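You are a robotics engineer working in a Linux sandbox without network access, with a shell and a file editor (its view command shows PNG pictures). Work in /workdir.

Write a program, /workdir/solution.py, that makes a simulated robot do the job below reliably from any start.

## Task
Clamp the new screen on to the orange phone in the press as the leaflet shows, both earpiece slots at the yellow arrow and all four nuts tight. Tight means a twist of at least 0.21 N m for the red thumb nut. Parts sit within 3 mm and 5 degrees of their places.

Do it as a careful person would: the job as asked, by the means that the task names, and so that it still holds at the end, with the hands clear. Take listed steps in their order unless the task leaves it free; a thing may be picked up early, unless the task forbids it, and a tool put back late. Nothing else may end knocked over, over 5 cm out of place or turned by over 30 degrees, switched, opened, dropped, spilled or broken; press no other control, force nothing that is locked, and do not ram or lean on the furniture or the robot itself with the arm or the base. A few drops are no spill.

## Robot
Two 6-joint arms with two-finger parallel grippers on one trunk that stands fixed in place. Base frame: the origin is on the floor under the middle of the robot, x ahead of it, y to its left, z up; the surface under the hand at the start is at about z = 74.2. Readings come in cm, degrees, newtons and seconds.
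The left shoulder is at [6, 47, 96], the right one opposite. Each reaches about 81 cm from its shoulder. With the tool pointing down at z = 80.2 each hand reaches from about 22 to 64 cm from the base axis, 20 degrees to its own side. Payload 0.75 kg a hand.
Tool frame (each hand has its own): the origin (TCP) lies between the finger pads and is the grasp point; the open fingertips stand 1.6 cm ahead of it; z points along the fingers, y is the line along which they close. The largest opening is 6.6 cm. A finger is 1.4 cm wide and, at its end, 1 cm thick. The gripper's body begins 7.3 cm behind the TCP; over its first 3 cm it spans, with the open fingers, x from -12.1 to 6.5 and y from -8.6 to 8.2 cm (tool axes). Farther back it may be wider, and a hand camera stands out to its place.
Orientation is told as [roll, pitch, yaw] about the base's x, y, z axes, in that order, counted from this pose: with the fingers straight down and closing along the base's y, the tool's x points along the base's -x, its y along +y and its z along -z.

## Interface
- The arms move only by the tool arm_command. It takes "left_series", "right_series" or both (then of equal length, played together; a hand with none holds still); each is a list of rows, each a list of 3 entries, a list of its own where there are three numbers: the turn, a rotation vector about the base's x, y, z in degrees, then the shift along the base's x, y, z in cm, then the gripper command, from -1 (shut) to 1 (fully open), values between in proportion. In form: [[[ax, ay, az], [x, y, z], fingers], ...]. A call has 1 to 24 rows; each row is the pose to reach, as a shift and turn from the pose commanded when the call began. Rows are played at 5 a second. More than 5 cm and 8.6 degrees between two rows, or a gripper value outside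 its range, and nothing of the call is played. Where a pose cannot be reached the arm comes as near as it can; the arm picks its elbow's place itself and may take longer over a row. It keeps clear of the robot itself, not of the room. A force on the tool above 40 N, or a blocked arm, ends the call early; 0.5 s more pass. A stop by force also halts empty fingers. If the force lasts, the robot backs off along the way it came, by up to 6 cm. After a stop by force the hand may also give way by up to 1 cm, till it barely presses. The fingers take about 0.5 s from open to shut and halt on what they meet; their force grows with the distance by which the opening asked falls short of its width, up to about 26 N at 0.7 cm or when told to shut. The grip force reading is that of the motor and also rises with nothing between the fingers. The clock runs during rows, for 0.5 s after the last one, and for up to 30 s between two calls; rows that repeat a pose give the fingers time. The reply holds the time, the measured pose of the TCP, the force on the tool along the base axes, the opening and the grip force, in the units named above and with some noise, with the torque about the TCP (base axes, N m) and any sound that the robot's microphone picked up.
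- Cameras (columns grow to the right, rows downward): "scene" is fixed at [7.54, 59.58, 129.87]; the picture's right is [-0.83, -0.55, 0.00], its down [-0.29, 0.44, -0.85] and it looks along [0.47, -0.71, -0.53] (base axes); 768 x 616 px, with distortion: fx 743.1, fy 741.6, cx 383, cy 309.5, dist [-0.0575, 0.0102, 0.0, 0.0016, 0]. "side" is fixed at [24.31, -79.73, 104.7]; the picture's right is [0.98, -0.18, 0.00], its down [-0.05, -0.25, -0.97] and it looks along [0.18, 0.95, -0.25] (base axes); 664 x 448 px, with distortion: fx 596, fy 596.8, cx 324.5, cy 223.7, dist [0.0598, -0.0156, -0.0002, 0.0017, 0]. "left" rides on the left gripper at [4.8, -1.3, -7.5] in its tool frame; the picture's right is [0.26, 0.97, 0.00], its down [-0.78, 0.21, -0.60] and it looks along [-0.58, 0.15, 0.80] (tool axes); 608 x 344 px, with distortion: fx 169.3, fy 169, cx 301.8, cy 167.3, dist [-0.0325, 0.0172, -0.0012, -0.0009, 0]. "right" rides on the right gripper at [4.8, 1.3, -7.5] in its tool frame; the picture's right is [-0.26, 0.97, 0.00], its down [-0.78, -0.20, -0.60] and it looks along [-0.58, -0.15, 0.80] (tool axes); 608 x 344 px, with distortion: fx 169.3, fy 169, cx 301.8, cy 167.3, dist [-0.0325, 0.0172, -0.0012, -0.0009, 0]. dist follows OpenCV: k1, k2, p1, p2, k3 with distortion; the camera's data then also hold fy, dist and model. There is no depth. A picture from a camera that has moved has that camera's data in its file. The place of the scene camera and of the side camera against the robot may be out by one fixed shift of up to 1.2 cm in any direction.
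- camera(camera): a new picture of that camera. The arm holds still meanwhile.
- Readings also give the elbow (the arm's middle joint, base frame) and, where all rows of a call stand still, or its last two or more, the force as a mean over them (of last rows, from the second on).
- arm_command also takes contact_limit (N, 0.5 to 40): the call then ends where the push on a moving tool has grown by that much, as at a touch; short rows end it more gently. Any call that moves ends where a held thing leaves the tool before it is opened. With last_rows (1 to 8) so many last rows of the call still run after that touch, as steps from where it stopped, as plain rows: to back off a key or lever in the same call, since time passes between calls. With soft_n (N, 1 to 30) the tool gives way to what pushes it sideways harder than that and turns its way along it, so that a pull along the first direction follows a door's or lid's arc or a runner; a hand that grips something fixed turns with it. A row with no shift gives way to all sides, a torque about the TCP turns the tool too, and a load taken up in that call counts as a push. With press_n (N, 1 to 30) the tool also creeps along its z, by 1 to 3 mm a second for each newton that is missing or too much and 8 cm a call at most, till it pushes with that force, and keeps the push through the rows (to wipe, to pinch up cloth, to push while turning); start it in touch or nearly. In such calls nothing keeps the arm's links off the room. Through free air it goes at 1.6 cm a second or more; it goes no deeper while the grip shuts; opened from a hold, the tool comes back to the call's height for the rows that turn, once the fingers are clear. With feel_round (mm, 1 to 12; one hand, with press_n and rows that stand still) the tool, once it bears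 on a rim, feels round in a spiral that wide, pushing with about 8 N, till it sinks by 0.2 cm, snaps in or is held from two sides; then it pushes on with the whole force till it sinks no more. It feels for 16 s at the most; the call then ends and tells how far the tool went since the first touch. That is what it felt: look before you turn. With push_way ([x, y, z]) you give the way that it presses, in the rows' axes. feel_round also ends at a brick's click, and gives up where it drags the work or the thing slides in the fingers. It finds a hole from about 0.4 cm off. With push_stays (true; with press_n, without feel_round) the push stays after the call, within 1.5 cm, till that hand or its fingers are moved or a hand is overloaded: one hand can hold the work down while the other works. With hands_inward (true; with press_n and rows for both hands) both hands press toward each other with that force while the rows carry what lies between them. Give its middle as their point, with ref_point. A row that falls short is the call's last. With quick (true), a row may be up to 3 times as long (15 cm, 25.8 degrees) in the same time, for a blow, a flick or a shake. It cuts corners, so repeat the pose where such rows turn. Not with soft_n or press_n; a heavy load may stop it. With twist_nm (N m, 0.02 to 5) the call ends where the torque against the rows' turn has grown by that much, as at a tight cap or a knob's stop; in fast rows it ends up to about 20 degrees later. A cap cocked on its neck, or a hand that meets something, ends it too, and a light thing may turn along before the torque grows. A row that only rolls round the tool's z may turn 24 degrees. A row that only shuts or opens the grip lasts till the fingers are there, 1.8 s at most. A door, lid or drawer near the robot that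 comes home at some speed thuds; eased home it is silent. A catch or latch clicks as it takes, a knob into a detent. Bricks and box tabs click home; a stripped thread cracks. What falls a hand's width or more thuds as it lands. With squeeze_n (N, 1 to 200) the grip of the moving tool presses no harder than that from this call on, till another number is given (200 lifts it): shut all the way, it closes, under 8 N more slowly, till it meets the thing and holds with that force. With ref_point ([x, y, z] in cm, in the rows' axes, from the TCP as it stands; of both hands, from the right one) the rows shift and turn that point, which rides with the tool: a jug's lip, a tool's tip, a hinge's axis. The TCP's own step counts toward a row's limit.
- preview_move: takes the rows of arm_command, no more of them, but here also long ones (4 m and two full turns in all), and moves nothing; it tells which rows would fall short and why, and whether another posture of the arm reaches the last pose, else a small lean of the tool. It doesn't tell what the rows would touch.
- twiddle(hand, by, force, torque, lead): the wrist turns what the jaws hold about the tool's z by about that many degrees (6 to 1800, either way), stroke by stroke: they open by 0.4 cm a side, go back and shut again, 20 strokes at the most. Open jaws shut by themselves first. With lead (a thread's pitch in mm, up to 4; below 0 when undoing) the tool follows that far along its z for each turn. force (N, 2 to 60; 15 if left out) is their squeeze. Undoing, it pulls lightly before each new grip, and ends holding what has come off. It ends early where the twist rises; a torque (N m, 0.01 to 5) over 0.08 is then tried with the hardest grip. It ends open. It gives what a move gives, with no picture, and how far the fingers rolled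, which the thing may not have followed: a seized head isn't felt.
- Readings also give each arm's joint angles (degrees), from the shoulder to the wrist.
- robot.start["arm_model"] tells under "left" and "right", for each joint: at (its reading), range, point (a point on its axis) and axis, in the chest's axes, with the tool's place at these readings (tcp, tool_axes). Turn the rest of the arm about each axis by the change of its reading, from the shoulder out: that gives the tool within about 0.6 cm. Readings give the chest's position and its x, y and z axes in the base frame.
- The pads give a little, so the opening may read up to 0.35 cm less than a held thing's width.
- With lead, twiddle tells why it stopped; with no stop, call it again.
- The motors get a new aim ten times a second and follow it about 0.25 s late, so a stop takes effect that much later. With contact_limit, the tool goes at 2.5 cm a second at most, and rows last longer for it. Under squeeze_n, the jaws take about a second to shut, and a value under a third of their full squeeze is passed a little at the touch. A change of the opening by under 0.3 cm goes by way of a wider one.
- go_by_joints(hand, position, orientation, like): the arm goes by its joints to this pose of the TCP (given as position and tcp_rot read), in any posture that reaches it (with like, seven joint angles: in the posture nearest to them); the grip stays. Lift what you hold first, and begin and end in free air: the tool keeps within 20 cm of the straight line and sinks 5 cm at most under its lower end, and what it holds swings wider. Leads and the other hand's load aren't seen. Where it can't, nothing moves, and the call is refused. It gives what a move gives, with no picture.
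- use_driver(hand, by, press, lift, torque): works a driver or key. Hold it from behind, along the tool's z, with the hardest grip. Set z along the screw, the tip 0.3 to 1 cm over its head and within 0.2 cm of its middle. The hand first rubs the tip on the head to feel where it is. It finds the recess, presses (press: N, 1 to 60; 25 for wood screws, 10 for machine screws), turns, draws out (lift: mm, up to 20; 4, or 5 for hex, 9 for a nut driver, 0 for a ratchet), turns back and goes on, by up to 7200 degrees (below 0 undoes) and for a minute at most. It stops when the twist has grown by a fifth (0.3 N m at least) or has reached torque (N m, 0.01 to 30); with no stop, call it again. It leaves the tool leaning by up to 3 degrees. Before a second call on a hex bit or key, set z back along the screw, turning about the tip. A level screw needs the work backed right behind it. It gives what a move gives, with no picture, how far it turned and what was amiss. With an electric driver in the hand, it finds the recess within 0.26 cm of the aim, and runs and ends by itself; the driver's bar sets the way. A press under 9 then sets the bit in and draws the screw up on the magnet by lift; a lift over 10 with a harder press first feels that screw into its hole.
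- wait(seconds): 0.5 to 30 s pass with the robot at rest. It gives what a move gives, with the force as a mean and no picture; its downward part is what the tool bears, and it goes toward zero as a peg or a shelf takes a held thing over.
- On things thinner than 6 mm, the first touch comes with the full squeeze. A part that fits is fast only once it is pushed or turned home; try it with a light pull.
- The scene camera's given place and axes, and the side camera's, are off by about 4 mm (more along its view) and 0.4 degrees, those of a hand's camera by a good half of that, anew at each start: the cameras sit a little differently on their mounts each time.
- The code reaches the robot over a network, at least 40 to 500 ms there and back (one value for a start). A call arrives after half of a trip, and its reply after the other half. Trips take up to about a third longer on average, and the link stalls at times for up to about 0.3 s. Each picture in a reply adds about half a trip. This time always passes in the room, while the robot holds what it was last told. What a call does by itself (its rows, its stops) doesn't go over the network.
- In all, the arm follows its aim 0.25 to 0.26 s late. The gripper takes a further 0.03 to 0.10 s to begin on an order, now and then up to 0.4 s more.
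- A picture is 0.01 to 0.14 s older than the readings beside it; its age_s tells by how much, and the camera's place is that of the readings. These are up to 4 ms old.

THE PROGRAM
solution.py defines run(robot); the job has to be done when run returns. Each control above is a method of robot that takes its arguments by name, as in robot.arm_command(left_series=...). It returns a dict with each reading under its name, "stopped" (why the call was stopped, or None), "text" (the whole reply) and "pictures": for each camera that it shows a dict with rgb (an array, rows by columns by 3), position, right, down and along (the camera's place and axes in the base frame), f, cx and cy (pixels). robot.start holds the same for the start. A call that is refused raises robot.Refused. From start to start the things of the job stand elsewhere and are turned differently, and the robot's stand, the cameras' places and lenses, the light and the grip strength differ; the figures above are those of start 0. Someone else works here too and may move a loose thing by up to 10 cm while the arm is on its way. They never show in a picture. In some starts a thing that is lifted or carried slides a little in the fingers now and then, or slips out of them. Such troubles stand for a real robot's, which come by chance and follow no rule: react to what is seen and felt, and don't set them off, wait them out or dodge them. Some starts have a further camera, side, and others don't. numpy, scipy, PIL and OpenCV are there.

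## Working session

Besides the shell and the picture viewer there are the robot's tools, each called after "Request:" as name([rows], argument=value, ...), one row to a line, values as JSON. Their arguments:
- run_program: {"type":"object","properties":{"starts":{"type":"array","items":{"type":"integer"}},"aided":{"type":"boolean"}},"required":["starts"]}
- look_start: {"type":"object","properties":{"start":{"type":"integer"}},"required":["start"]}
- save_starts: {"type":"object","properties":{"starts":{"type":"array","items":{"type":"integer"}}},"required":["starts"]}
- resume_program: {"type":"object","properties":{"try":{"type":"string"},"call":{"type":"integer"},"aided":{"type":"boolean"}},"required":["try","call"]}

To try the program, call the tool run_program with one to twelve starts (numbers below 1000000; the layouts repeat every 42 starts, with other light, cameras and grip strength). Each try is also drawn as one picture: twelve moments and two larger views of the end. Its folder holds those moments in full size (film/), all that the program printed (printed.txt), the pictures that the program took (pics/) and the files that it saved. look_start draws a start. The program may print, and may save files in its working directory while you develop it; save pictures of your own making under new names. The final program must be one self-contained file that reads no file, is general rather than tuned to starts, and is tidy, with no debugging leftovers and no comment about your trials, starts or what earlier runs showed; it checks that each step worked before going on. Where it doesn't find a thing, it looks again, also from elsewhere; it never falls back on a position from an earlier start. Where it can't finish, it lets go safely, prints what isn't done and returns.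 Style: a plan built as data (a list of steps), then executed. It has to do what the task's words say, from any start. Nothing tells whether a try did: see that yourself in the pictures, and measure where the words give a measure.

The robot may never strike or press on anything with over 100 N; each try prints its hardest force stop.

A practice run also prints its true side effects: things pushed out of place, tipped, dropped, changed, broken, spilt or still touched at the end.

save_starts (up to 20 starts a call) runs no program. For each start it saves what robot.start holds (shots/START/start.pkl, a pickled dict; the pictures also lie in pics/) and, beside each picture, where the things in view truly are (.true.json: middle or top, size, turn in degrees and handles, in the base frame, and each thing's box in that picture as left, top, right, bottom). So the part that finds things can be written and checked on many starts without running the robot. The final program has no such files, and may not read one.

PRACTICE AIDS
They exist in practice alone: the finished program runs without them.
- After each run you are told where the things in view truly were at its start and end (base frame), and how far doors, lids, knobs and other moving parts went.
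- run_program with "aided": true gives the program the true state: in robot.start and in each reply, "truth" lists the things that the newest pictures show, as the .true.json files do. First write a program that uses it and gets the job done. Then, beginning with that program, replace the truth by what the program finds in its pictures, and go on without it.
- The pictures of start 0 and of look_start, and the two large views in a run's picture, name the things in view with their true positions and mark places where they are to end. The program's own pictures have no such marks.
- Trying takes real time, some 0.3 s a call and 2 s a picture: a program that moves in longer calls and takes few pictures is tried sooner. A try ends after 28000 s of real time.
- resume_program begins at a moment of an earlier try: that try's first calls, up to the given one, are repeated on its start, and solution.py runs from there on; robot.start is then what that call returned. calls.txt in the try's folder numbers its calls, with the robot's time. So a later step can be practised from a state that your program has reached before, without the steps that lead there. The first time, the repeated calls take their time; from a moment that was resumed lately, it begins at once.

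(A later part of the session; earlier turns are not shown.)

```bash
cd /workdir; cat src/10_geo.py src/20_parts.py src/30_vision.py
```

```text
from dataclasses import dataclass, replace
from itertools import chain, groupby, product
from typing import Callable

import cv2
import numpy as np
from scipy.optimize import least_squares
from scipy.spatial import ConvexHull
from scipy.spatial.transform import Rotation

# Lengths are in cm, angles in degrees, forces in N.  A pose is a 4x4 matrix.

# ---------------------------------------------------------------- geometry

UP = np.array([0.0, 0.0, 1.0])
DOWN_TOOL = np.diag([-1.0, 1.0, -1.0])


def turn(vector):
    return cv2.Rodrigues(np.radians(np.asarray(vector, float)))[0]


def turn_vector(matrix):
    return Rotation.from_matrix(matrix).as_rotvec(degrees=True)


def pose(rot=None, at=(0, 0, 0)):
    m = np.eye(4)
    if rot is not None:
        m[:3, :3] = rot
    m[:3, 3] = at
    return m


def flat(x, y, z, yaw):
    return pose(turn([0, 0, yaw]), (x, y, z))


def inv(m):
    return pose(m[:3, :3].T, -m[:3, :3].T @ m[:3, 3])


def carry(m, points):
    return np.asarray(points, float) @ m[:3, :3].T + m[:3, 3]


def nudged(m, step):
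    """The pose shifted by step[:3] and turned about its own origin by step[3:] (outer axes)."""
    return pose(turn(step[3:]) @ m[:3, :3], m[:3, 3] + step[:3])


def gap(a, b):
    """The step that nudges pose a to pose b."""
    return np.r_[b[:3, 3] - a[:3, 3], turn_vector(b[:3, :3] @ a[:3, :3].T)]


def lever(point, pivot):
    """Maps a nudge about the pivot to the nudge of something that lies at the point."""
    m = np.eye(6)
    m[:3, 3:] = np.radians(np.cross(np.eye(3), point - pivot).T)
    return m


def raised(m, height):
    return pose(m[:3, :3], m[:3, 3] + height * UP)


def spun(m, angle):
    return m @ flat(0, 0, 0, angle)


def yaw_of(m):
    return np.degrees(np.arctan2(m[1, 0], m[0, 0]))


def tilt_of(m):
    return np.degrees(np.arccos(min(1.0, abs(m[2, 2]))))


def wrap(angle, period=360.0):
    return (angle + period / 2) % period - period / 2


def unit(v):
    v = np.asarray(v, float)
    return v / np.maximum(np.linalg.norm(v, axis=-1, keepdims=True), 1e-9)


def squared_up(matrix):
    u, _, vt = np.linalg.svd(matrix)
    return u @ vt


def box(x0, x1, y0, y1, radius=0.0):
    """Counter-clockwise outline of a rectangle, with round corners if a radius is given."""
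    corners = [(x1, y1, 0), (x0, y1, 90), (x0, y0, 180), (x1, y0, 270)]
    if not radius:
        return np.array([c[:2] for c in corners], float)
    points = []
    for x, y, start in corners:
        middle = np.radians(start + 45)
        centre = np.array([x, y]) - radius * np.sign([np.cos(middle), np.sin(middle)])
        angles = np.radians(start + np.array([0, 30, 60, 90]))
        points += list(centre + radius * np.c_[np.cos(angles), np.sin(angles)])
    return np.array(points)


def ring(x, y, radius, count=16):
    angles = np.arange(count) * 2 * np.pi / count
    return np.c_[x + radius * np.cos(angles), y + radius * np.sin(angles)]


def prism(outline, bottom, top):
    return np.vstack([np.c_[outline, np.full(len(outline), z)] for z in (bottom, top)])


def skin(outline, bottom, top):
    """Points about a centimetre apart over the sides and the top of an upright prism."""
    rim = np.vstack([np.linspace(a, b, int(np.linalg.norm(b - a)) + 1, endpoint=False)
                     for a, b in zip(outline, np.roll(outline, -1, 0))])
    middle = rim.mean(0)
    layers = [(rim, z) for z in np.linspace(bottom, top, int(top - bottom) + 2)]
    layers += [(middle + share * (rim[::2] - middle), top) for share in (0.3, 0.65) if len(rim) > 12]
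    return np.vstack([np.c_[points, np.full(len(points), z)] for points, z in layers])


class Solid:
    """A convex body."""

    def __init__(self, corners):
        self.corners = np.asarray(corners, float)
        self.planes = np.unique(ConvexHull(self.corners).equations.round(5), axis=0)

    def hides(self, eye, points):
        """Which points lie behind the body, seen from the eye (all in the body's frame)."""
        start = self.planes[:, :3] @ eye + self.planes[:, 3]
        rate = (points - eye) @ self.planes[:, :3].T
        at = -start / np.where(np.abs(rate) < 1e-9, 1e-9, rate)
        enter = np.where(rate < 0, at, 0).max(1)
        leave = np.where(rate >= 0, at, 0.995).min(1)
        return enter < np.minimum(leave, 0.995)

    def clearance(self, points):
        return (points @ self.planes[:, :3].T + self.planes[:, 3]).max(1)

    def top(self, place, points):
        """The height of the body's top over or under each point, with the body at a place; 0 beside it."""
        normals = self.planes[:, :3] @ place[:3, :3].T
        rise = np.where(np.abs(normals[:, 2]) < 1e-6, 1e-6, normals[:, 2])
        heights = (normals @ place[:3, 3] - self.planes[:, 3] - points[..., :2] @ normals[:, :2].T) / rise
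        top = heights[..., rise > 0].min(-1)
        return np.where(top > heights[..., rise < 0].max(-1), top, 0.0)


def hidden(eye, points, bodies):
    """Which points lie behind one of some bodies (solid, pose), seen from the eye."""
    behind = np.zeros(len(points), bool)
    for solid, place in bodies:
        back = inv(place)
        behind |= solid.hides(carry(back, eye), carry(back, points))
    return behind

# ------------------------------------------------------------------- parts
# Each part has its origin in the middle of its underside and its x along its length,
# toward the earpiece slot (on the press: toward the arrow).

TABLE = 74.2
BRIGHT = np.array([1, 1, 1]) / 3
REDDER = np.array([1.0, 0, 0])
WARMER = np.array([0.6, 0, -0.6])
RUDDIER = np.array([0.7, -0.35, -0.35])
YELLOWER = np.array([0, 0.8, -0.8])


class Outline:
    """A closed line in a level plane, across which a mix of the colours falls outward.

    With a bottom it is the silhouette of an upright prism."""

    def __init__(self, corners, top, mix, bottom=None, spacing=0.3, weight=1.0):
        points, normals = [], []
        for a, b in zip(corners, np.roll(corners, -1, 0)):
            length = np.linalg.norm(b - a)
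            along = (b - a) / length
            trim = 0.12 if length > 0.7 else 0.0
            count = max(1, round((length - 2 * trim) / spacing))
            for s in trim + (np.arange(count) + 0.5) / count * (length - 2 * trim):
                points.append([*(a + s * along), top])
                normals.append([along[1], -along[0], 0])
        self.points, self.normals = np.array(points), np.array(normals)
        self.corners, self.mix, self.bottom, self.weight = corners, mix, bottom, weight

    def seen_from(self, eye):
        points, normals, ways = self.points, self.normals, np.cross(UP, self.normals)
        if self.bottom is not None:
            top = points[0, 2]
            facing = ((eye - points) * normals).sum(1) > 0
            upper, lower = facing != (eye[2] > top), facing != (eye[2] < self.bottom)
            points = np.vstack([points[upper], points[lower] + (self.bottom - top) * UP])
            normals = np.vstack([normals[upper] + UP, normals[lower] - UP])
            ways = np.vstack([ways[upper], ways[lower]])
            rungs = int((top - self.bottom) / 0.3) - 1
            if rungs > 2 and facing.any():
                rays = self.corners - eye[:2]
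                ahead = rays.mean(0)
                angles = np.arctan2(rays @ [-ahead[1], ahead[0]], rays @ ahead)
                for k, sign in ((angles.argmax(), 1), (angles.argmin(), -1)):
                    heights = np.linspace(self.bottom + 0.2, top - 0.2, rungs)
                    points = np.vstack([points, np.c_[np.tile(self.corners[k], (rungs, 1)), heights]])
                    normals = np.vstack([normals, np.tile(sign * unit([-rays[k, 1], rays[k, 0], 0]), (rungs, 1))])
                    ways = np.vstack([ways, np.tile(UP, (rungs, 1))])
        return points, normals, np.tile(self.mix, (len(points), 1)), np.full(len(points), self.weight), ways


class Post:
    """The two flanks of an upright cylinder."""

    def __init__(self, x, y, radius, bottom, top, mix, count=6):
        self.points = np.c_[np.tile([x, y], (count, 1)), np.linspace(bottom, top, count)]
        self.radius, self.mix = radius, mix

    def seen_from(self, eye):
        side = unit(np.cross(UP, eye - self.points))
        normals = np.vstack([side, -side])
        count = len(normals)
        return (np.tile(self.points, (2, 1)) + self.radius * normals, normals,
                np.tile(self.mix, (count, 1)), np.ones(count), np.tile(UP, (count, 1)))


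class Strokes:
    """Straight stretches of a dark body's silhouette."""

    def __init__(self, stretches, inside):
        points, ways = [], []
        for a, b in np.array(stretches, float):
            count = round(np.linalg.norm(b - a) / 0.25)
            points += [a + (b - a) * (k + 1) / (count + 1) for k in range(count)]
            ways += [unit(b - a)] * count
        self.points, self.ways, self.inside = np.array(points), np.array(ways), np.array(inside)

    def seen_from(self, eye):
        normals = unit(np.cross(self.ways, eye - self.points))
        normals *= np.sign(((self.points - self.inside) * normals).sum(1))[:, None]
        count = len(normals)
        return self.points, normals, np.tile(-BRIGHT, (count, 1)), np.ones(count), self.ways


class Frozen:
    """Edges that have been worked out for one place of the eye."""

    def __init__(self, place, points, normals, mixes, weights, ways):
        self.columns = carry(place, points), normals @ place[:3, :3].T, mixes, weights, ways @ place[:3, :3].T

    def seen_from(self, eye):
        return self.columns


class Part:
    """The edges that a part shows, and its bulk as upright prisms (outline, bottom, top)."""

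    def __init__(self, outlines, bulk=(), period=360.0, opaque=None, screens=()):
        self.outlines = outlines
        self.period = period    # the least turn after which it looks the same; 0 if it is round
        self.screens = screens  # bodies that hide its own outlines
        self.solids = [Solid(prism(*block)) for block in bulk]
        self.opaque = self.solids if opaque is None else opaque
        self.cloud = np.vstack([np.zeros((1, 3))] + [skin(*block) for block in bulk])
        self.radius = np.linalg.norm(self.cloud[:, :2], axis=1).max()

    def edges(self, eye):
        """Points, outward normals, colour mixes, weights and directions of the edges that the eye sees."""
        columns = [np.concatenate(c) for c in zip(*(o.seen_from(eye) for o in self.outlines))]
        seen = np.ones(len(columns[0]), bool)
        for solid in self.screens:
            seen &= ~solid.hides(eye, columns[0])
        return [c[seen] for c in columns]


DECK = 1.5
STUD_TOP = 4.7
STUDS = np.array([(5.05, 4.45), (-5.05, -4.45), (-5.05, 4.45), (5.05, -4.45)])
STUD_BULK = [(ring(x, y, 0.38, 8), DECK, STUD_TOP) for x, y in STUDS]
BRACKET_BULK = [(box(*sorted((sx * x0, sx * 6.75)), *sorted((sy * y0, sy * 3.45))), DECK, 2.25)
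                for sx in (1, -1) for sy in (1, -1) for x0, y0 in ((5.15, 2.95), (6.25, 1.85))]
PRESS_BULK = [(box(-8.6, 8.6, -6, 6), 0, DECK)] + STUD_BULK
PRESS = Part([Outline(box(-8.6, 8.6, -5.98, 5.98), DECK, REDDER),
              Outline(np.array([(8.535, 0), (7.09, 1.66), (7.09, -1.66)]), DECK, WARMER, spacing=0.15),
              Outline(box(-6.07, 6.07, -2.735, 2.735), DECK + 0.14, -BRIGHT)]
             + [Post(x, y, 0.387, DECK + 0.3, DECK + 1.3, -BRIGHT) for x, y in STUDS],
             PRESS_BULK, screens=[Solid(prism(*block)) for block in STUD_BULK + BRACKET_BULK])
PHONE = Part([Outline(box(-6.2, 6.2, -2.91, 2.91, 0.6), 0.8, WARMER, bottom=0.5),
              Outline(box(2.075, 4.677, 0.0, 1.975), 0.59, REDDER),
              Outline(box(-4.353, 1.315, -2.08, 2.08), 0.56, -BRIGHT),
              Outline(box(-4.63, 1.95, -1.517, -1.035), 0.53, WARMER)],
             [(box(-6.2, 6.2, -2.9, 2.9), 0, 0.8)])
SCREEN = Part([Outline(box(-6.2, 6.2, -2.9, 2.9, 0.6), 0.5, REDDER, bottom=0.31),
               Outline(box(-5.097, 5.097, -2.597, 2.597), 0.5, -BRIGHT)],
              [(box(-6.2, 6.2, -2.9, 2.9), 0, 0.5)], period=180.0)
HANDLE_BULK = (box(-2.5, 2.5, -0.85, 0.85), 1.2, 3.6)
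HANDLE_EDGE = Outline(box(-2.56, 2.56, -0.871, 0.871, 0.27), 3.6, -BRIGHT, bottom=1.42, spacing=0.2)
HANDLE = Part([HANDLE_EDGE], [HANDLE_BULK], period=180.0)  # all of the clear plate that shows well over the press
PLATE = Part([Outline(box(-7, 7, -5.6, 5.6, 0.5), 1.2, 1.5 * WARMER, bottom=0.47, weight=0.6), HANDLE_EDGE],
             [(box(-7, 7, -5.6, 5.6), 0, 1.2), HANDLE_BULK], period=180.0,
             opaque=HANDLE.solids, screens=[Solid(prism(box(-2.3, 2.3, -0.7, 0.7), 1.6, 3.4))])
NUT = Part([Outline(ring(0, 0, 1.385, 32), 1.7, RUDDIER, bottom=0.48),
            Outline(ring(0, 0, 0.8, 20), 0.48, YELLOWER, bottom=0.0, weight=0.7)]
           + [Outline(ring(0, 0, 0.422, 12), z, -REDDER, weight=0.7) for z in (0.0, 1.7)],
           [(ring(0, 0, 1.4, 12), 0, 1.7)], period=0.0,
           screens=[Solid(prism(ring(0, 0, 1.34), 0.49, 1.69)), Solid(prism(ring(0, 0, 0.77), 0.01, 0.5))])
UPSIDE_DOWN = pose(turn([180, 0, 0]), (0, 0, 1.7))  # a nut that has tumbled, in a level frame under it
ON_SIDE = pose(turn([90, 0, 0]), (0, 1.1, 1.35))
NUT_ON_SIDE = Part([], [(box(-1.4, 1.4, -0.6, 1.1), 0, 2.8)])
REST = Part([], [(box(-5, 5, -2.5, 2.5), 0, 1.2)])
# ------------------------------------------------------------------ vision

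MOUNT = {hand: pose(squared_up(np.array([[-0.2555 * s, -0.7755, -0.5775],
                                         [0.967, -0.205 * s, -0.153 * s],
                                         [0.0, -0.5975, 0.802]])), at)
         for hand, s, at in (('right', 1, (4.77, 1.26, -7.49)), ('left', -1, (4.76, -1.29, -7.59)))}
FINGER_TIP = Solid([(x, y, 1.8) for x in (0.9, -0.5) for y in (-0.12, 0.45)]
                   + [(x, y, -3) for x in (2.25, -1.7) for y in (-0.12, 1.9)])
FINGER_ROOT = Solid([(x, y, z) for y in (-0.12, 2.5)
                     for x, z in ((2.25, -3), (-1.7, -3), (2.95, -4.2), (2.95, -5.2), (2.2, -6.5), (-1.9, -6.5))])
CARRIAGE = Solid(prism(box(-1.9, 2.3, -0.12, 6.0), -7.6, -6.4))


def finger_solids(opening):
    """The fingers' bodies with their places in the tool's frame."""
    places = [pose(np.diag([1.0, s, 1.0]), (0, s * opening / 2, 0)) for s in (1, -1)]
    return [(solid, place) for place in places for solid in (FINGER_TIP, FINGER_ROOT, CARRIAGE)]


def finger_edges(opening):
    """The silhouettes of the fingers' ends, as a part in the tool's frame."""
    line = np.array([(-0.94, 0.195, -1), (-0.055, -0.03, 1.6), (0.893, -0.01, 1.6), (0.862, 0.25, 1.6),
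                     (1.4, 1.317, -1), (0.8, 0.25, 0.3)]) + (0, opening / 2, 0) + (-0.035, 0, -0.04)
    return Part([Strokes([c[0:2], c[1:3], c[3:5]], c[5]) for c in (line, line * (1, -1, 1))])


class View:
    """A picture, the best guess of its camera's pose, and the bodies that block its sight."""

    def __init__(self, picture, camera=None):
        self.camera = camera
        self.rgb = picture['rgb'].astype(np.float32)
        self.focal = np.array([picture['f'], picture.get('fy', picture['f'])])
        self.centre = np.array([picture['cx'], picture['cy']])
        self.dist = picture.get('dist', np.zeros(5))
        axes = squared_up(np.c_[picture['right'], picture['down'], picture['along']])
        self.told = pose(axes, picture['position'])
        self.pose = self.told
        self.blocks = []  # (solid, its pose in the camera's frame)

    def pixels(self, points):
        local = carry(inv(self.pose), points)
        depth = np.maximum(local[..., 2], 0.05)
        x, y = np.clip(local[..., 0] / depth, -3, 3), np.clip(local[..., 1] / depth, -3, 3)
        k1, k2, p1, p2, k3 = self.dist
        r = x * x + y * y
        scale = 1 + r * (k1 + r * (k2 + r * k3))
        bent = np.stack([x * scale + 2 * p1 * x * y + p2 * (r + 2 * x * x),
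                         y * scale + p1 * (r + 2 * y * y) + 2 * p2 * x * y], -1)
        return bent * self.focal + self.centre

    def sees(self, points, also=()):
        """Which points are in the picture and hidden by nothing; also: more (solid, world pose)."""
        at = self.pixels(points)
        local = carry(inv(self.pose), points)
        seen = (local[:, 2] > 1) & (at > 3).all(1) & (at < np.array(self.rgb.shape[1::-1]) - 4).all(1)
        seen[seen] = ~hidden(np.zeros(3), local[seen], self.blocks) & ~hidden(self.pose[:3, 3], points[seen], also)
        return seen

    def colours(self, at, smooth=cv2.INTER_LINEAR):
        at = at.astype(np.float32)
        return cv2.remap(self.rgb, at[..., 0], at[..., 1], smooth, borderMode=cv2.BORDER_REPLICATE)


def scan(view, part, centre, reach, lie, yaws, cell=0.25, keep=3):
    """The likeliest poses of a part within reach of a point: it lies as given, turned by one of the yaws."""
    span = int(np.ceil(reach / cell))
    margin = int(np.ceil(np.linalg.norm(carry(lie, part.cloud)[:, :2], axis=1).max() / cell)) + 3
    steps = np.arange(-span - margin, span + margin + 1) * cell
    grid = np.stack([*np.meshgrid(steps, steps), np.zeros((len(steps),) * 2)], -1) + centre
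    slopes, maps = {}, {}

    def edge_map(level, mix, sector):
        if level not in slopes:
            points = grid + level * 0.2 * UP
            image = cv2.GaussianBlur(view.colours(view.pixels(points)), (0, 0), 0.6)
            coarse = points[::2, ::2]
            seen = view.sees(coarse.reshape(-1, 3)).reshape(coarse.shape[:2]).astype(np.uint8)
            seen = cv2.erode(cv2.resize(seen, image.shape[:2], interpolation=cv2.INTER_NEAREST), np.ones((3, 3)))
            slopes[level] = (*np.gradient(image, axis=(1, 0)), seen > 0)
        if (level, mix, sector) not in maps:
            across, along, seen = slopes[level]
            gx, gy = across @ np.float32(mix), along @ np.float32(mix)
            c, s = np.cos(sector * np.pi / 12), np.sin(sector * np.pi / 12)
            fall = -(gx * c + gy * s) - np.abs(gy * c - gx * s)
            score = cv2.dilate(np.clip(fall / 9, 0, 1).astype(np.float32), np.ones((2, 2)))
            score = np.where(seen, cv2.blur(score, (2, 2), anchor=(0, 0)), np.float32(0.3))
            maps[level, mix, sector] = score
        return maps[level, mix, sector]

    size = 2 * span + 1
    scores = np.zeros((len(yaws), size, size), np.float32)
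    for total, yaw in zip(scores, yaws):
        place, eye = flat(0, 0, 0, yaw) @ lie, view.pose[:3, 3] - centre
        points, normals, mixes, weights, ways = part.edges(carry(inv(place), eye))
        every = 2 if len(points) > 150 else 1
        points = carry(place, points[::every])
        across = np.cross(ways[::every] @ place[:3, :3].T, points - eye)
        across *= np.sign((across @ place[:3, :3] * normals[::every]).sum(1))[:, None]
        sectors = np.round(np.arctan2(across[:, 1], across[:, 0]) * 12 / np.pi).astype(int) % 24
        cells = np.round(points[:, :2] / cell).astype(int) + margin
        weights = weights[::every] / weights[::every].sum()
        for (i, j), z, mix, sector, weight in zip(cells, points[:, 2], mixes[::every], sectors, weights):
            total += np.float32(weight) * edge_map(round(z / 0.2), tuple(mix), sector)[j:j + size, i:i + size]
    found = []
    for _ in range(keep):
        k, j, i = np.unravel_index(scores.argmax(), scores.shape)
        found.append(flat(centre[0] + (i - span) * cell, centre[1] + (j - span) * cell, centre[2], yaws[k]) @ lie)
        alike = np.abs(wrap(np.asarray(yaws) - yaws[k], part.period or 360)) < 25
        scores[alike, max(0, j - 4):j + 5, max(0, i - 4):i + 5] = 0
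    return found


class Fit:
    """A part's pose in a view, how well its edges bear it out, and what they tell (information)."""

    def __init__(self, place, match, count, total, information):
        self.place, self.information = place, information
        self.match = match                     # the share of the edges in view that were found
        self.count, self.total = count, total  # edges found, and all that the part has

    def worth(self):
        return self.match * self.count


def edge_offsets(view, at, along, across, mixes, reach):
    """How far across its line each edge is found (pixels), and how strong it is there."""
    steps = np.arange(-reach - 1.5, reach + 1.6, 0.5)
    line = at[:, None] + across[:, None] * steps[:, None]
    profile = sum((view.colours(line + shift * along[:, None], cv2.INTER_CUBIC) * mixes[:, None]).sum(2)
                  for shift in (-1, 0, 1)) / 3
    fall, steps = profile[:, :-4] - profile[:, 4:], steps[2:-2]
    rows = np.arange(len(at))
    peak = (fall[:, 1:-1] >= fall[:, :-2]) & (fall[:, 1:-1] >= fall[:, 2:])
    merit = np.minimum(fall, 25 + 0.15 * fall) * np.exp(-0.5 * (steps / (1.2 * reach)) ** 2)
    best = np.argmax(np.where(peak, merit[:, 1:-1], -1e3), 1) + 1
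    before, top, after = fall[rows, best - 1], fall[rows, best], fall[rows, best + 1]
    fine = np.clip(0.5 * (before - after) / np.minimum(before - 2 * top + after, -1e-6), -1, 1)
    return steps[best] + 0.5 * fine, np.where(peak[rows, best - 1], top, 0)


def fit_edges(view, part, start, expected, spread, reaches=(6, 4, 2.5, 2, 1.5), also=()):
    """Fit a part's pose to the edges, under a prior of the given mean and covariance."""
    place, firmness = start, np.linalg.inv(spread)
    for reach in reaches:
        edges = part.edges(carry(inv(place), view.pose[:3, 3]))
        seen = view.sees(carry(place, edges[0]), also)
        if seen.sum() < 8:
            return Fit(place, 0.0, 0, len(seen), np.zeros((6, 6)))
        points, normals, mixes, weights, ways = (column[seen] for column in edges)
        at = view.pixels(carry(place, points))
        along = unit(view.pixels(carry(place, points + 0.02 * ways)) - at)
        across = np.c_[along[:, 1], -along[:, 0]]
        across *= np.sign(((view.pixels(carry(place, points + 0.02 * normals)) - at) * across).sum(1))[:, None]
        offsets, strength = edge_offsets(view, at, along, across, mixes, reach)
        goal = at + across * offsets[:, None]
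        trust = weights * np.clip((strength - 4) / 12, 0, 1)

        def misses(m):
            return ((view.pixels(carry(m, points)) - goal) * across).sum(1)

        base = misses(place)
        slope = np.stack([(misses(nudged(place, 0.01 * e)) - base) / 0.01 for e in np.eye(6)], 1)
        off, step = gap(expected, place), np.zeros(6)
        for scale in np.geomspace(reach, max(0.35, reach / 5), 6):
            weight = trust / (1 + ((base + slope @ step) / scale) ** 2) ** 2 / max(0.7, scale) ** 2
            information = slope.T @ (slope * weight[:, None])
            step = -np.linalg.solve(information + firmness, slope.T @ (weight * base) + firmness @ off)
        place = nudged(place, step)
    good = (np.abs(misses(place)) < 0.8) & (strength > 6)
    return Fit(place, weights[good].sum() / weights.sum(), int(good.sum()), len(seen), information)
```

```bash
cd /workdir; cat src/40_arm.py src/50_world.py src/60_eyes.py
```

```text
# -------------------------------------------------------------------- arms

SLACK = np.array([0.2, 0.88, 0.28, 0.25, 0.28, 0.3])  # half the dead band of each joint
SAG = np.array([0.0, -1.3, -0.35, 0.0, 0.0, 0.0])     # command less reading in the middle of it
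STRAIGHTEST = 25.0                                    # with the elbow read below this, the arm is unruly
FOLD = np.array([0, -0.5, 1, 0, -0.5, 0])             # bends the elbow and draws the hand straight in


class Linkage:
    """Kinematics of one arm: waist, shoulder, elbow and a three-joint wrist."""

    def __init__(self, model, chest):
        live = [i for i, (low, high) in enumerate(model['range']) if high > low]
        self.live = live
        self.limits = np.array(model['range'])[live]
        self.points = np.array(model['point'])[live] + chest
        self.axes = unit(np.array(model['axis'])[live])
        self.home = pose(squared_up(np.array(model['tool_axes']).T), model['tcp'] + chest)
        frames = self.frames(-np.array(model['at'])[live])
        self.points = np.array([carry(f, p) for f, p in zip(frames, self.points)])
        self.axes = np.array([f[:3, :3] @ a for f, a in zip(frames, self.axes)])
        self.home = frames[-1] @ self.home
        self.shoulder, elbow, wrist = self.points[[1, 2, 4]]
        self.ahead = unit(np.cross(self.axes[1], UP))
        self.upper, self.fore = np.linalg.norm(elbow - self.shoulder), np.linalg.norm(wrist - elbow)
        self.rest = [np.arctan2(v[2], v @ self.ahead) for v in (elbow - self.shoulder, wrist - elbow)]
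        self.length = np.linalg.norm(self.home[:3, 3] - wrist)
        self.roll = np.eye(6)[5] * np.sign(self.axes[5] @ self.home[:3, 2])  # a turn about the tool's z

    def frames(self, q):
        m, frames = np.eye(4), []
        for axis, point, angle in zip(self.axes, self.points, q):
            rot = turn(axis * angle)
            m = m @ pose(rot, point - rot @ point)
            frames.append(m)
        return frames

    def forward(self, q):
        return self.frames(q)[-1] @ self.home

    def jacobian(self, q):
        """Nudge of the tool (cm, degrees) for each degree of each joint."""
        frames = self.frames(q)
        tip = carry(frames[-1], self.home[:3, 3])
        axes = np.array([f[:3, :3] @ a for f, a in zip(frames, self.axes)])
        points = np.array([carry(f, p) for f, p in zip(frames, self.points)])
        return np.vstack([np.radians(np.cross(axes, tip - points)).T, axes.T])

    def inverse(self, tools):
        """Joint angles (elbow up) for a stack of tool poses, and the reach to spare (cm)."""
        wrist = tools[:, :3, 3] - self.length * tools[:, :3, 2] - self.shoulder
        out, height = np.hypot(wrist[:, 0], wrist[:, 1]), wrist[:, 2]
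        heading = np.arctan2(wrist[:, 1], wrist[:, 0])
        span = np.clip(np.hypot(out, height), 10, self.upper + self.fore - 1e-3)
        slant = np.arctan2(height, out)
        upper = slant + np.arccos((span ** 2 + self.upper ** 2 - self.fore ** 2) / (2 * span * self.upper))
        fore = slant - np.arccos((span ** 2 + self.fore ** 2 - self.upper ** 2) / (2 * span * self.fore))
        waist = heading - np.arctan2(self.ahead[1], self.ahead[0])
        pitch = self.rest[1] - fore
        arm = Rotation.from_rotvec(waist[:, None] * UP) * Rotation.from_rotvec(pitch[:, None] * self.axes[1])
        frame = squared_up(np.c_[self.axes[3], self.axes[4], np.cross(self.axes[3], self.axes[4])])
        m = frame.T @ arm.inv().as_matrix() @ tools[:, :3, :3] @ self.home[:3, :3].T @ frame
        q = np.degrees(np.c_[waist * self.axes[0, 2], self.rest[0] - upper, pitch - self.rest[0] + upper,
                             np.arctan2(m[:, 1, 0], -m[:, 2, 0]), np.arccos(np.clip(m[:, 0, 0], -1, 1)),
                             np.arctan2(m[:, 0, 1], m[:, 0, 2]) * np.sign(self.axes[5] @ self.axes[3])])
        return q, self.reach(height) - out

    def reach(self, height):
        """How far out the wrist can be held at this height above the shoulder."""
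        lowest = self.rest[0] - np.radians(self.limits[1, 1])
        drop = np.minimum(self.upper * np.sin(lowest) - height, self.fore)
        at_stop = self.upper * np.cos(lowest) + np.sqrt(self.fore ** 2 - np.maximum(drop, 0) ** 2)
        return np.minimum(at_stop, np.sqrt(np.maximum((self.upper + self.fore - 0.35) ** 2 - height ** 2, 0)))

    def joints(self, tool):
        """Joint angles for one tool pose, made exact for the model's slightly skew axes."""
        q = self.inverse(tool[None])[0][0]
        for _ in range(2):
            slope = self.jacobian(q)
            q = q + np.clip(np.linalg.solve(slope.T @ slope + 1e-4 * np.eye(6),
                                            slope.T @ gap(self.forward(q), tool)), -2, 2)
        return q


HAND_BODY = [Solid(prism(box(*x, *y), *z)) for x, y, z in (
    ((2.5, 6.5), (-3.5, 3.5), (-11, -7.3)), ((-3, 3), (-8.6, 8.6), (-10.3, -7.3)),
    ((-12.3, -3), (-3, 3), (-14, -8.8)), ((-4, 4), (-4.5, 4.5), (-22, -10)))]
HAND_CORNERS = np.vstack([solid.corners for solid in HAND_BODY])
FINGER_BODY = Solid([(x, y, 1.6) for x in (0.7, -0.7) for y in (0, 1.0)]
                    + [(x, y, -3) for x in (2.25, -1.7) for y in (0, 1.9)])
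WIDEST = 6.6
SHUT = 0.0


class Arm:
    """Moves one arm through joint readings, making up for the sag and the dead bands of its joints."""

    def __init__(self, robot, hand, world):
        self.robot, self.hand, self.world = robot, hand, world
        self.link = Linkage(robot.start['arm_model'][hand], np.array(robot.start['chest position']))
        self.joints, self.tool, self.camera = hand + ' joints', hand + ' tool', hand
        self.opening, self.squeeze = WIDEST, None
        self.holds, self.hold = None, None  # the thing in hand, and how it was taken
        self.read(robot.start)
        self.aim = self.q + SAG
        self.last_look = self.link.forward(self.q)
        world.arms[self.joints] = self
        world.put(self.joints, None, np.zeros(6), JOINT_ERRORS)
        world.put(self.tool, self.joints, np.eye(4), WOBBLE)
        world.put(self.camera, self.tool, MOUNT[hand], MOUNT_ERRORS)

    def read(self, reply):
        turned = Rotation.from_euler('xyz', reply[self.hand + '_tcp_rot'], degrees=True).as_matrix()
        self.q = self.link.joints(pose(turned @ DOWN_TOOL, reply[self.hand + '_position']))
        self.width = reply[self.hand + '_width']
        self.push, self.twist = reply[self.hand + '_contact_force'][2], reply[self.hand + '_moment'][2]
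        self.stopped = reply.get('stopped')

    def place(self, q=None):
        """The true pose of the tool at these joint readings."""
        values = self.world.values
        return self.link.forward((self.q if q is None else q) + values[self.joints]) @ values[self.tool]

    def solve(self, tool):
        """The joint readings at which the tool truly has this pose."""
        values = self.world.values
        q = self.link.joints(tool @ inv(values[self.tool])) - values[self.joints]
        return q + FOLD * max(0.0, STRAIGHTEST - q[2])

    def strain(self, tools):
        """How near each pose is to the arm's limits; infinite beyond them."""
        q, spare = self.link.inverse(tools.reshape(-1, 4, 4))
        q = q - self.world.values[self.joints]
        limits = self.link.limits
        margins = np.c_[(limits[1, 1] - 0.4 - q[:, 1]) / 2.5, (q[:, 2] - STRAIGHTEST - 2) / 8,
                        (q[:, 4] - 12) / 8, (limits[4, 1] - 5 - q[:, 4]) / 5,
                        (110 - np.abs(q[:, 3])) / 15, (limits[5, 1] - 5 - np.abs(q[:, 5])) / 4]
        strain = np.exp(-np.maximum(margins, 0)) @ (2, 4, 1, 1, 1, 1)
        return np.where((margins > 0).all(1) & (spare > -0.5), strain, np.inf).reshape(tools.shape[:-2])

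    def play(self, aims, hold=1, **options):
        """Command these joint aims, a row each, with further rows where a step is too long."""
        steps, last = [], self.aim
        for aim in aims:
            step = gap(self.link.forward(last), self.link.forward(aim))
            widest_turn = 8 if (aim - last)[:5].any() else 22
            turning = max(np.linalg.norm(step[3:]), abs(aim[5] - last[5]) * (abs(aim[5] - last[5]) > 90))
            count = int(max(np.linalg.norm(step[:3]) / 4.5, turning / widest_turn)) + 1
            steps += list(np.linspace(last, aim, count + 1)[1:])
            last = aim
        steps += [last] * hold
        if self.squeeze:
            options['squeeze_n'] = self.squeeze
        for part in np.array_split(steps, -(-len(steps) // 24)):
            start = self.link.forward(self.aim)
            rows = [gap(start, self.link.forward(aim)).round(4).tolist() for aim in part]
            rows = [[row[3:], row[:3], 2 * self.opening / WIDEST - 1] for row in rows]
            self.read(self.robot.arm_command(**{self.hand + '_series': rows}, **options))
            self.aim = self.q.copy() if self.stopped else part[-1]
            if self.stopped:
                break

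    def follow(self, path, free=True, **options):
        """Pass through these joint readings.  In free air the aim is then squared with the readings."""
        slack = np.clip(self.aim - SAG - self.q, -SLACK, SLACK)
        aims, mark, run = [], self.q, np.zeros(6)
        for q in path:
            step = np.where(np.abs(q - mark) > 0.1, q - mark, 0)
            slack = np.where(step != 0, np.sign(step) * SLACK, slack)
            mark, run = mark + step, np.where(step * run < 0, 0, run) + step
            aims.append(q + SAG + slack)
        self.play(aims, **options)
        if free and not self.stopped:
            reckoned = np.clip(self.aim - SAG - self.q, -SLACK, SLACK)
            self.aim = self.q + SAG + np.where(np.abs(run) > 0.7, slack, reckoned)

    def square(self, free):
        """In free air, take what the aim lies beyond the dead bands for an error of the model."""
        if free and not self.stopped:
            self.aim = self.q + SAG + np.clip(self.aim - SAG - self.q, -SLACK, SLACK)

    def line(self, goal, pace=1.0, **options):
        """Move the tool straight to a pose, by so many cm a row."""
        start = self.place()
        step = gap(start, goal)
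        count = int(max(np.linalg.norm(step[:3]), np.linalg.norm(step[3:]) / 3) / pace) + 1
        self.follow([self.solve(nudged(start, step * (k + 1) / count)) for k in range(count)], **options)

    def settle(self, goal):
        """Reach a near pose exactly: every joint takes a short run-up, as in coming down to it."""
        q = self.solve(goal)
        down = self.solve(raised(goal, -0.5)) - q
        way = np.where(np.abs(down) > 0.05, np.sign(down), 1.0)
        back, end = q + SAG - way * (0.6 + SLACK), q + SAG + way * SLACK
        self.play([back, back] + list(np.linspace(back, end, 4)), hold=2)
        if not self.stopped:
            self.aim = self.q + SAG + way * SLACK

    def jiggle(self):
        """Rock the wrist a little, so that a thing that is pressed on the rim of its place drops in."""
        self.play([self.aim + np.sin(a / 4) * np.r_[0, 0, 0, np.sin(a), np.cos(a), 0.7 * np.sin(1.5 * a)]
                   for a in np.linspace(0, 4 * np.pi, 21)[1:]])

    def grip(self, opening, squeeze=None):
        """Set the fingers' opening; shut, they hold with the given squeeze."""
        self.opening, self.squeeze = opening, squeeze or self.squeeze
        self.play([self.q + SAG if self.stopped else self.aim], hold=3 if opening == SHUT else 0)

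    def roll(self, angle, pace, **options):
        """Turn the tool about its z with the last joint alone, by so many degrees a row."""
        count = int(abs(angle) / pace) + 1
        self.play([self.aim + angle * (k + 1) / count * self.link.roll for k in range(count)], **options)

# ------------------------------------------------------------------- world

JOINT_ERRORS = (1.0, 1.5, 2.0, 4.0, 2.5, 2.5)          # true joint angles less their readings
WOBBLE = np.array([0.2, 0.2, 0.2, 0.45, 0.45, 0.45])  # what these leave unexplained at the tool
MOUNT_ERRORS = (0.18, 0.15, 0.22, 0.25, 0.25, 0.25)
STAND_ERRORS = (0.8, 0.8, 0.8, 0.45, 0.45, 0.45)
LYING = (2.0, 2.0, 0.03, 0.15, 0.15, 15.0)            # a thing just found that lies on the table,
PERCHED = (2.0, 2.0, 0.6, 0.15, 0.15, 15.0)           # one that may lie on a stand,
ASKEW = (2.0, 2.0, 0.7, 7.0, 7.0, 15.0)               # and one that may lie on anything
MODEL_ERRORS = np.diag(np.square([0.015, 0.015, 0.025, 0.15, 0.15, 0.08]))


class World:
    """Where everything is believed to be: a tree of poses with one covariance (a Kalman filter).

    An arm's root holds the errors of its joint readings; its tool and camera hang on it, and so does
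    what it holds."""

    def __init__(self):
        self.values, self.parents, self.slots, self.arms = {}, {}, {}, {}
        self.cov = np.zeros((0, 0))

    def put(self, name, parent, value, spread):
        """Set a pose within its parent anew, forgetting what was known of it."""
        if name not in self.slots:
            self.slots[name] = slice(len(self.cov), len(self.cov) + 6)
            self.cov = np.pad(self.cov, (0, 6))
        self.values[name], self.parents[name] = value, parent
        self.cov[self.slots[name]] = self.cov[:, self.slots[name]] = 0
        self.loosen(name, spread)

    def loosen(self, name, spread):
        self.cov[self.slots[name], self.slots[name]] += np.diag(np.square(spread))

    def fade(self, name, share, spread):
        """Keep only a share of what is known of a small offset."""
        slot = self.slots[name]
        self.values[name] = nudged(np.eye(4), share * gap(np.eye(4), self.values[name]))
        self.cov[slot] *= share
        self.cov[:, slot] *= share
        self.loosen(name, spread * np.sqrt(1 - share ** 2))

    def locate(self, name):
        """A pose in the base frame, and how it is nudged by each unknown."""
        slope = np.zeros((6, len(self.cov)))
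        if name is None:
            return np.eye(4), slope
        if name in self.arms:
            arm = self.arms[name]
            q = arm.q + self.values[name]
            slope[:, self.slots[name]] = arm.link.jacobian(q)
            return arm.link.forward(q), slope
        base, slope = self.locate(self.parents[name])
        place = base @ self.values[name]
        slope = lever(place[:3, 3], base[:3, 3]) @ slope
        slope[:, self.slots[name]] += np.kron(np.eye(2), base[:3, :3])
        return place, slope

    def place(self, name, frame=None):
        return inv(self.locate(frame)[0]) @ self.locate(name)[0]

    def relative(self, name, frame):
        """As locate, but with the nudges that the frame doesn't share."""
        (place, slope), (base, base_slope) = self.locate(name), self.locate(frame)
        return place, slope - lever(place[:3, 3], base[:3, 3]) @ base_slope

    def rehang(self, name, parent):
        """From now on the thing moves with this parent."""
        place, slope = self.relative(name, parent)
        base = self.place(parent)
        change = np.eye(len(self.cov))
        change[self.slots[name]] = np.kron(np.eye(2), base[:3, :3].T) @ slope
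        self.cov = change @ self.cov @ change.T
        self.values[name], self.parents[name] = inv(base) @ place, parent

    def expect(self, name, view):
        """Where a view should show a thing: the pose, its nudges and their covariance."""
        view.pose = self.place(view.camera)
        place, slope = self.relative(name, view.camera)
        return place, slope, slope @ self.cov @ slope.T + MODEL_ERRORS

    def absorb(self, name, view, fit):
        """Take in a fit made under the prior that expect gave."""
        place, slope, spread = self.expect(name, view)
        cross, miss = self.cov @ slope.T, gap(place, fit.place)
        step = cross @ np.linalg.solve(spread, miss)
        for other, slot in self.slots.items():
            if other in self.arms:
                self.values[other] = self.values[other] + step[slot]
            else:
                self.values[other] = nudged(self.values[other], step[slot])
        gain = np.linalg.solve(np.eye(6) + fit.information @ spread, fit.information)
        self.cov -= cross @ gain @ cross.T
        self.cov = (self.cov + self.cov.T) / 2
        for arm in self.arms:  # long steps aren't quite straight
            self.loosen(arm, np.full(6, 0.01 * step[self.slots[arm]] @ step[self.slots[arm]]))
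        view.pose = self.place(view.camera)

# ------------------------------------------------------------------ seeing

NUTS = ['nut 1', 'nut 2', 'nut 3', 'nut 4']
PARTS = {'press': PRESS, 'phone': PHONE, 'screen': SCREEN, 'plate': PLATE, 'rest': REST, **dict.fromkeys(NUTS, NUT)}
REST_HEIGHT = 1.2
GOOD_MATCH = 0.66


def slot_cue(slot, bezel):
    return max(0.0, 0.94 - slot[0] / bezel[0]) if bezel[0] > 90 else 0.0


def arrow_cue(arrow, deck):
    return max(0.0, (arrow[0] - arrow[2] - deck[0] + deck[2]) / max(arrow[0], 60) - 0.1)


# What marks the leading end of a thing: a stretch across it, a plain stretch beside it, and the test.
MARKS = {'screen': ([np.linspace((5.71, a, 0.5), (5.71, b, 0.5), 7) for a, b in ((-0.6, 0.6), (-2.0, -1.3))], slot_cue),
         'press': ([np.linspace((7.6, a, DECK), (7.6, b, DECK), 7) for a, b in ((-0.5, 0.5), (-3.2, -2.2))], arrow_cue)}

# Points of a part, and the test that most of them must pass: by its edges alone, the phone may pass for the screen.
TINTS = {SCREEN: (Outline(box(-5.95, 5.95, -2.75, 2.75), 0.5, BRIGHT).points, lambda r, g, b: r < 1.6 * b + 10),
         NUT: (np.c_[ring(0, 0, 0.95), np.full(16, 1.2)], lambda r, g, b: r > 1.4 * g)}


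def tinted(view, part, place, others):
    """Whether a part has its proper colour, as far as it shows."""
    if part not in TINTS:
        return True
    points, test = carry(place, TINTS[part][0]), TINTS[part][1]
    passed = test(*view.colours(view.pixels(points[None]))[0].T)[view.sees(points, others)]
    return passed.sum() >= 0.8 * len(passed)


class Eyes:
    """Takes pictures, finds the things in them and keeps the world up to date."""

    def __init__(self, robot, world, arms):
        self.robot, self.world, self.arms = robot, world, arms
        self.known = set()
        self.finds, self.disproved = {}, []    # which camera found a thing where, and finds that didn't hold
        self.lead = dict.fromkeys(MARKS, 0.0)  # evidence that the mark is at the end that x points to
        self.fixed = [name for name in robot.start['pictures'] if name not in arms]
        for name in self.fixed:
            world.put(name, None, View(robot.start['pictures'][name]).told, STAND_ERRORS)

    def look(self, camera):
        view = View(self.robot.camera(camera=camera)['pictures'][camera], camera)
        if camera in self.arms:
            arm, reading = self.arms[camera], view.told @ inv(MOUNT[camera])
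            arm.q = arm.link.joints(reading)
            way = gap(arm.last_look, reading) / np.repeat([9.0, 35.0], 3)
            self.world.fade(arm.tool, 0.997 * np.exp(-way @ way), WOBBLE)
            arm.last_look = reading
            back = inv(self.world.values[camera])
            view.blocks = [(solid, back @ place) for solid, place in finger_solids(arm.width)]
        view.pose = self.world.place(camera)
        return view

    def sight_fingers(self, view):
        """Learn how the camera sits on its hand from where it shows the fingers."""
        arm, blocks = self.arms[view.camera], view.blocks
        place, _, spread = self.world.expect(arm.tool, view)
        view.blocks = []
        fit = fit_edges(view, finger_edges(arm.width), place, place, spread, (8, 6, 4, 3, 2, 1.5))
        view.blocks = blocks
        if fit.match > GOOD_MATCH:
            self.world.absorb(arm.tool, view, fit)

    def in_the_way(self, name):
        """The bodies that may hide a thing."""
        return [(solid, self.world.place(other)) for other in self.known - {name, 'rest'}
                for solid in PARTS[other].opaque]

    def shows(self, view, name):
        """The share of a thing's edges that should be in plain view."""
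        place = self.world.place(name)
        points = PARTS[name].edges(carry(inv(place), view.pose[:3, 3]))[0]
        return view.sees(carry(place, points), self.in_the_way(name)).mean()

    def looks_of(self, name):
        """The part by whose edges a thing is followed."""
        over_press = 'press' in self.world.values and np.linalg.norm(self.world.place(name, 'press')[:2, 3]) < 9
        return HANDLE if name == 'plate' and over_press else PARTS[name]

    def regain_press(self, view, spread):
        """Find the press together with what lies in it, after a shift that may have been large."""
        world, outlines, eye = self.world, [], view.pose[:3, 3]
        load = {name for name in self.known if world.parents[name] == 'press'}
        for name in sorted(load - {'phone', 'screen'} if 'plate' in load else load) + ['press']:
            place = world.place(name)
            edges = self.looks_of(name).edges(carry(inv(place), eye))
            seen = ~hidden(eye, carry(place, edges[0]), self.in_the_way(name))
            outlines.append(Frozen(world.place(name, 'press'), *(column[seen] for column in edges)))
        before = world.cov.copy()
        world.loosen('press', spread)
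        if self.follow(view, 'press', Part(outlines, PRESS_BULK), (), GOOD_MATCH, 60):
            self.known.add('press')
            return True
        world.cov = before
        return False

    def track(self, view, name):
        """Find a thing about where it is believed to be, and take in what that tells."""
        part = self.looks_of(name)
        return self.follow(view, name, part, self.in_the_way(name), 0.5 if part in (PRESS, PLATE) else GOOD_MATCH)

    def follow(self, view, name, part, others, match, count=12):
        place, _, spread = self.world.expect(name, view)
        errors = np.sqrt(np.diag(spread))
        turning = errors[5] if part.period else 0.0
        doubt = errors[:3].max() + np.radians(turning) * part.radius
        blur = doubt * view.focal[0] / np.linalg.norm(place[:3, 3] - view.pose[:3, 3])
        reaches = (6, 4, 2.5, 2, 1.5) if blur > 1 else (3, 2, 1.5)
        fit = fit_edges(view, part, place, place, spread, reaches, others)
        if blur > 2.5 and fit.match < 0.9:
            yaws = 3.0 * np.arange(-int(turning), int(turning) + 1)
            for start in scan(view, part, place[:3, 3], 3 * errors[:2].max() + 0.5, pose(place[:3, :3]), yaws):
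                fit = max(fit, fit_edges(view, part, start, place, spread, also=others), key=Fit.worth)
        miss = gap(place, fit.place)
        found = fit.match >= match and fit.count >= count and miss @ np.linalg.solve(spread, miss) < 60
        if not (found and tinted(view, part, fit.place, others)):
            return False
        self.world.absorb(name, view, fit)
        if name in MARKS:
            self.lead[name] += self.mark_strength(view, name, 0) - self.mark_strength(view, name, 180)
        return True

    def search(self, view, name, areas):
        """Seek a thing, turned any way, in areas given as (middle, reach, how far from level it may lie)."""
        part = PARTS[name]
        others = self.in_the_way(name)
        taken = [self.world.place(other)[:3, 3] for other in self.known - {name, 'rest'} if PARTS[other] is part]
        taken += [at for camera, at in self.disproved if camera == view.camera]
        lies = [(np.eye(4), np.arange(0, part.period or 1, 4.0))]
        if part is NUT and name in self.world.values:
            lies += [(UPSIDE_DOWN, [0.0]), (ON_SIDE, np.arange(0, 360, 15.0))]
        finds = []
        for (centre, reach, spread), (lie, yaws) in product(areas, lies):
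            for start in scan(view, part, np.array(centre), reach, lie, yaws, 0.25 if part is NUT else 0.35, keep=8):
                if in_work_area(start) and all(np.linalg.norm(start[:3, 3] - at) > 2.2 for at in taken):
                    self.world.put('guess', None, start, spread)
                    fit = fit_edges(view, part, start, start, self.world.expect('guess', view)[2], also=others)
                    plain = fit.match > (0.65 if part is PLATE else 0.75) and fit.count > 0.4 * fit.total
                    if plain and tinted(view, part, fit.place, others):
                        place = nudged(start, gap(start, fit.place) * (np.array(spread) > 0.65))
                        finds.append((fit.worth() * (0.85 if spread is ASKEW else 1), place, spread))
        if not finds:
            return
        self.known.discard(name)
        self.world.put(name, None, *max(finds, key=lambda find: find[0])[1:])
        if name in MARKS:
            self.lead[name] = 0.0
        if self.track(view, name):
            self.known.add(name)
            self.finds[name] = view.camera, self.world.place(name)[:3, 3]

    def mark_strength(self, view, name, angle):
        """How plainly a thing's mark shows at one of its ends."""
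        stretches, cue = MARKS[name]
        points = carry(spun(self.world.place(name), angle), stretches)
        if not view.sees(points.reshape(-1, 3), self.in_the_way(name)).all():
            return 0.0
        return cue(*np.median(view.colours(view.pixels(points)), axis=1))

    def turn_round(self, name, angle):
        """Count a thing's turn from another direction in which it looks alike."""
        self.world.values[name] = spun(self.world.values[name], angle)
        if name in MARKS and angle:
            self.lead[name] *= -1


def in_work_area(place):
    x, y = place[:2, 3]
    return 28 < x < 68 and abs(y) < 48
```

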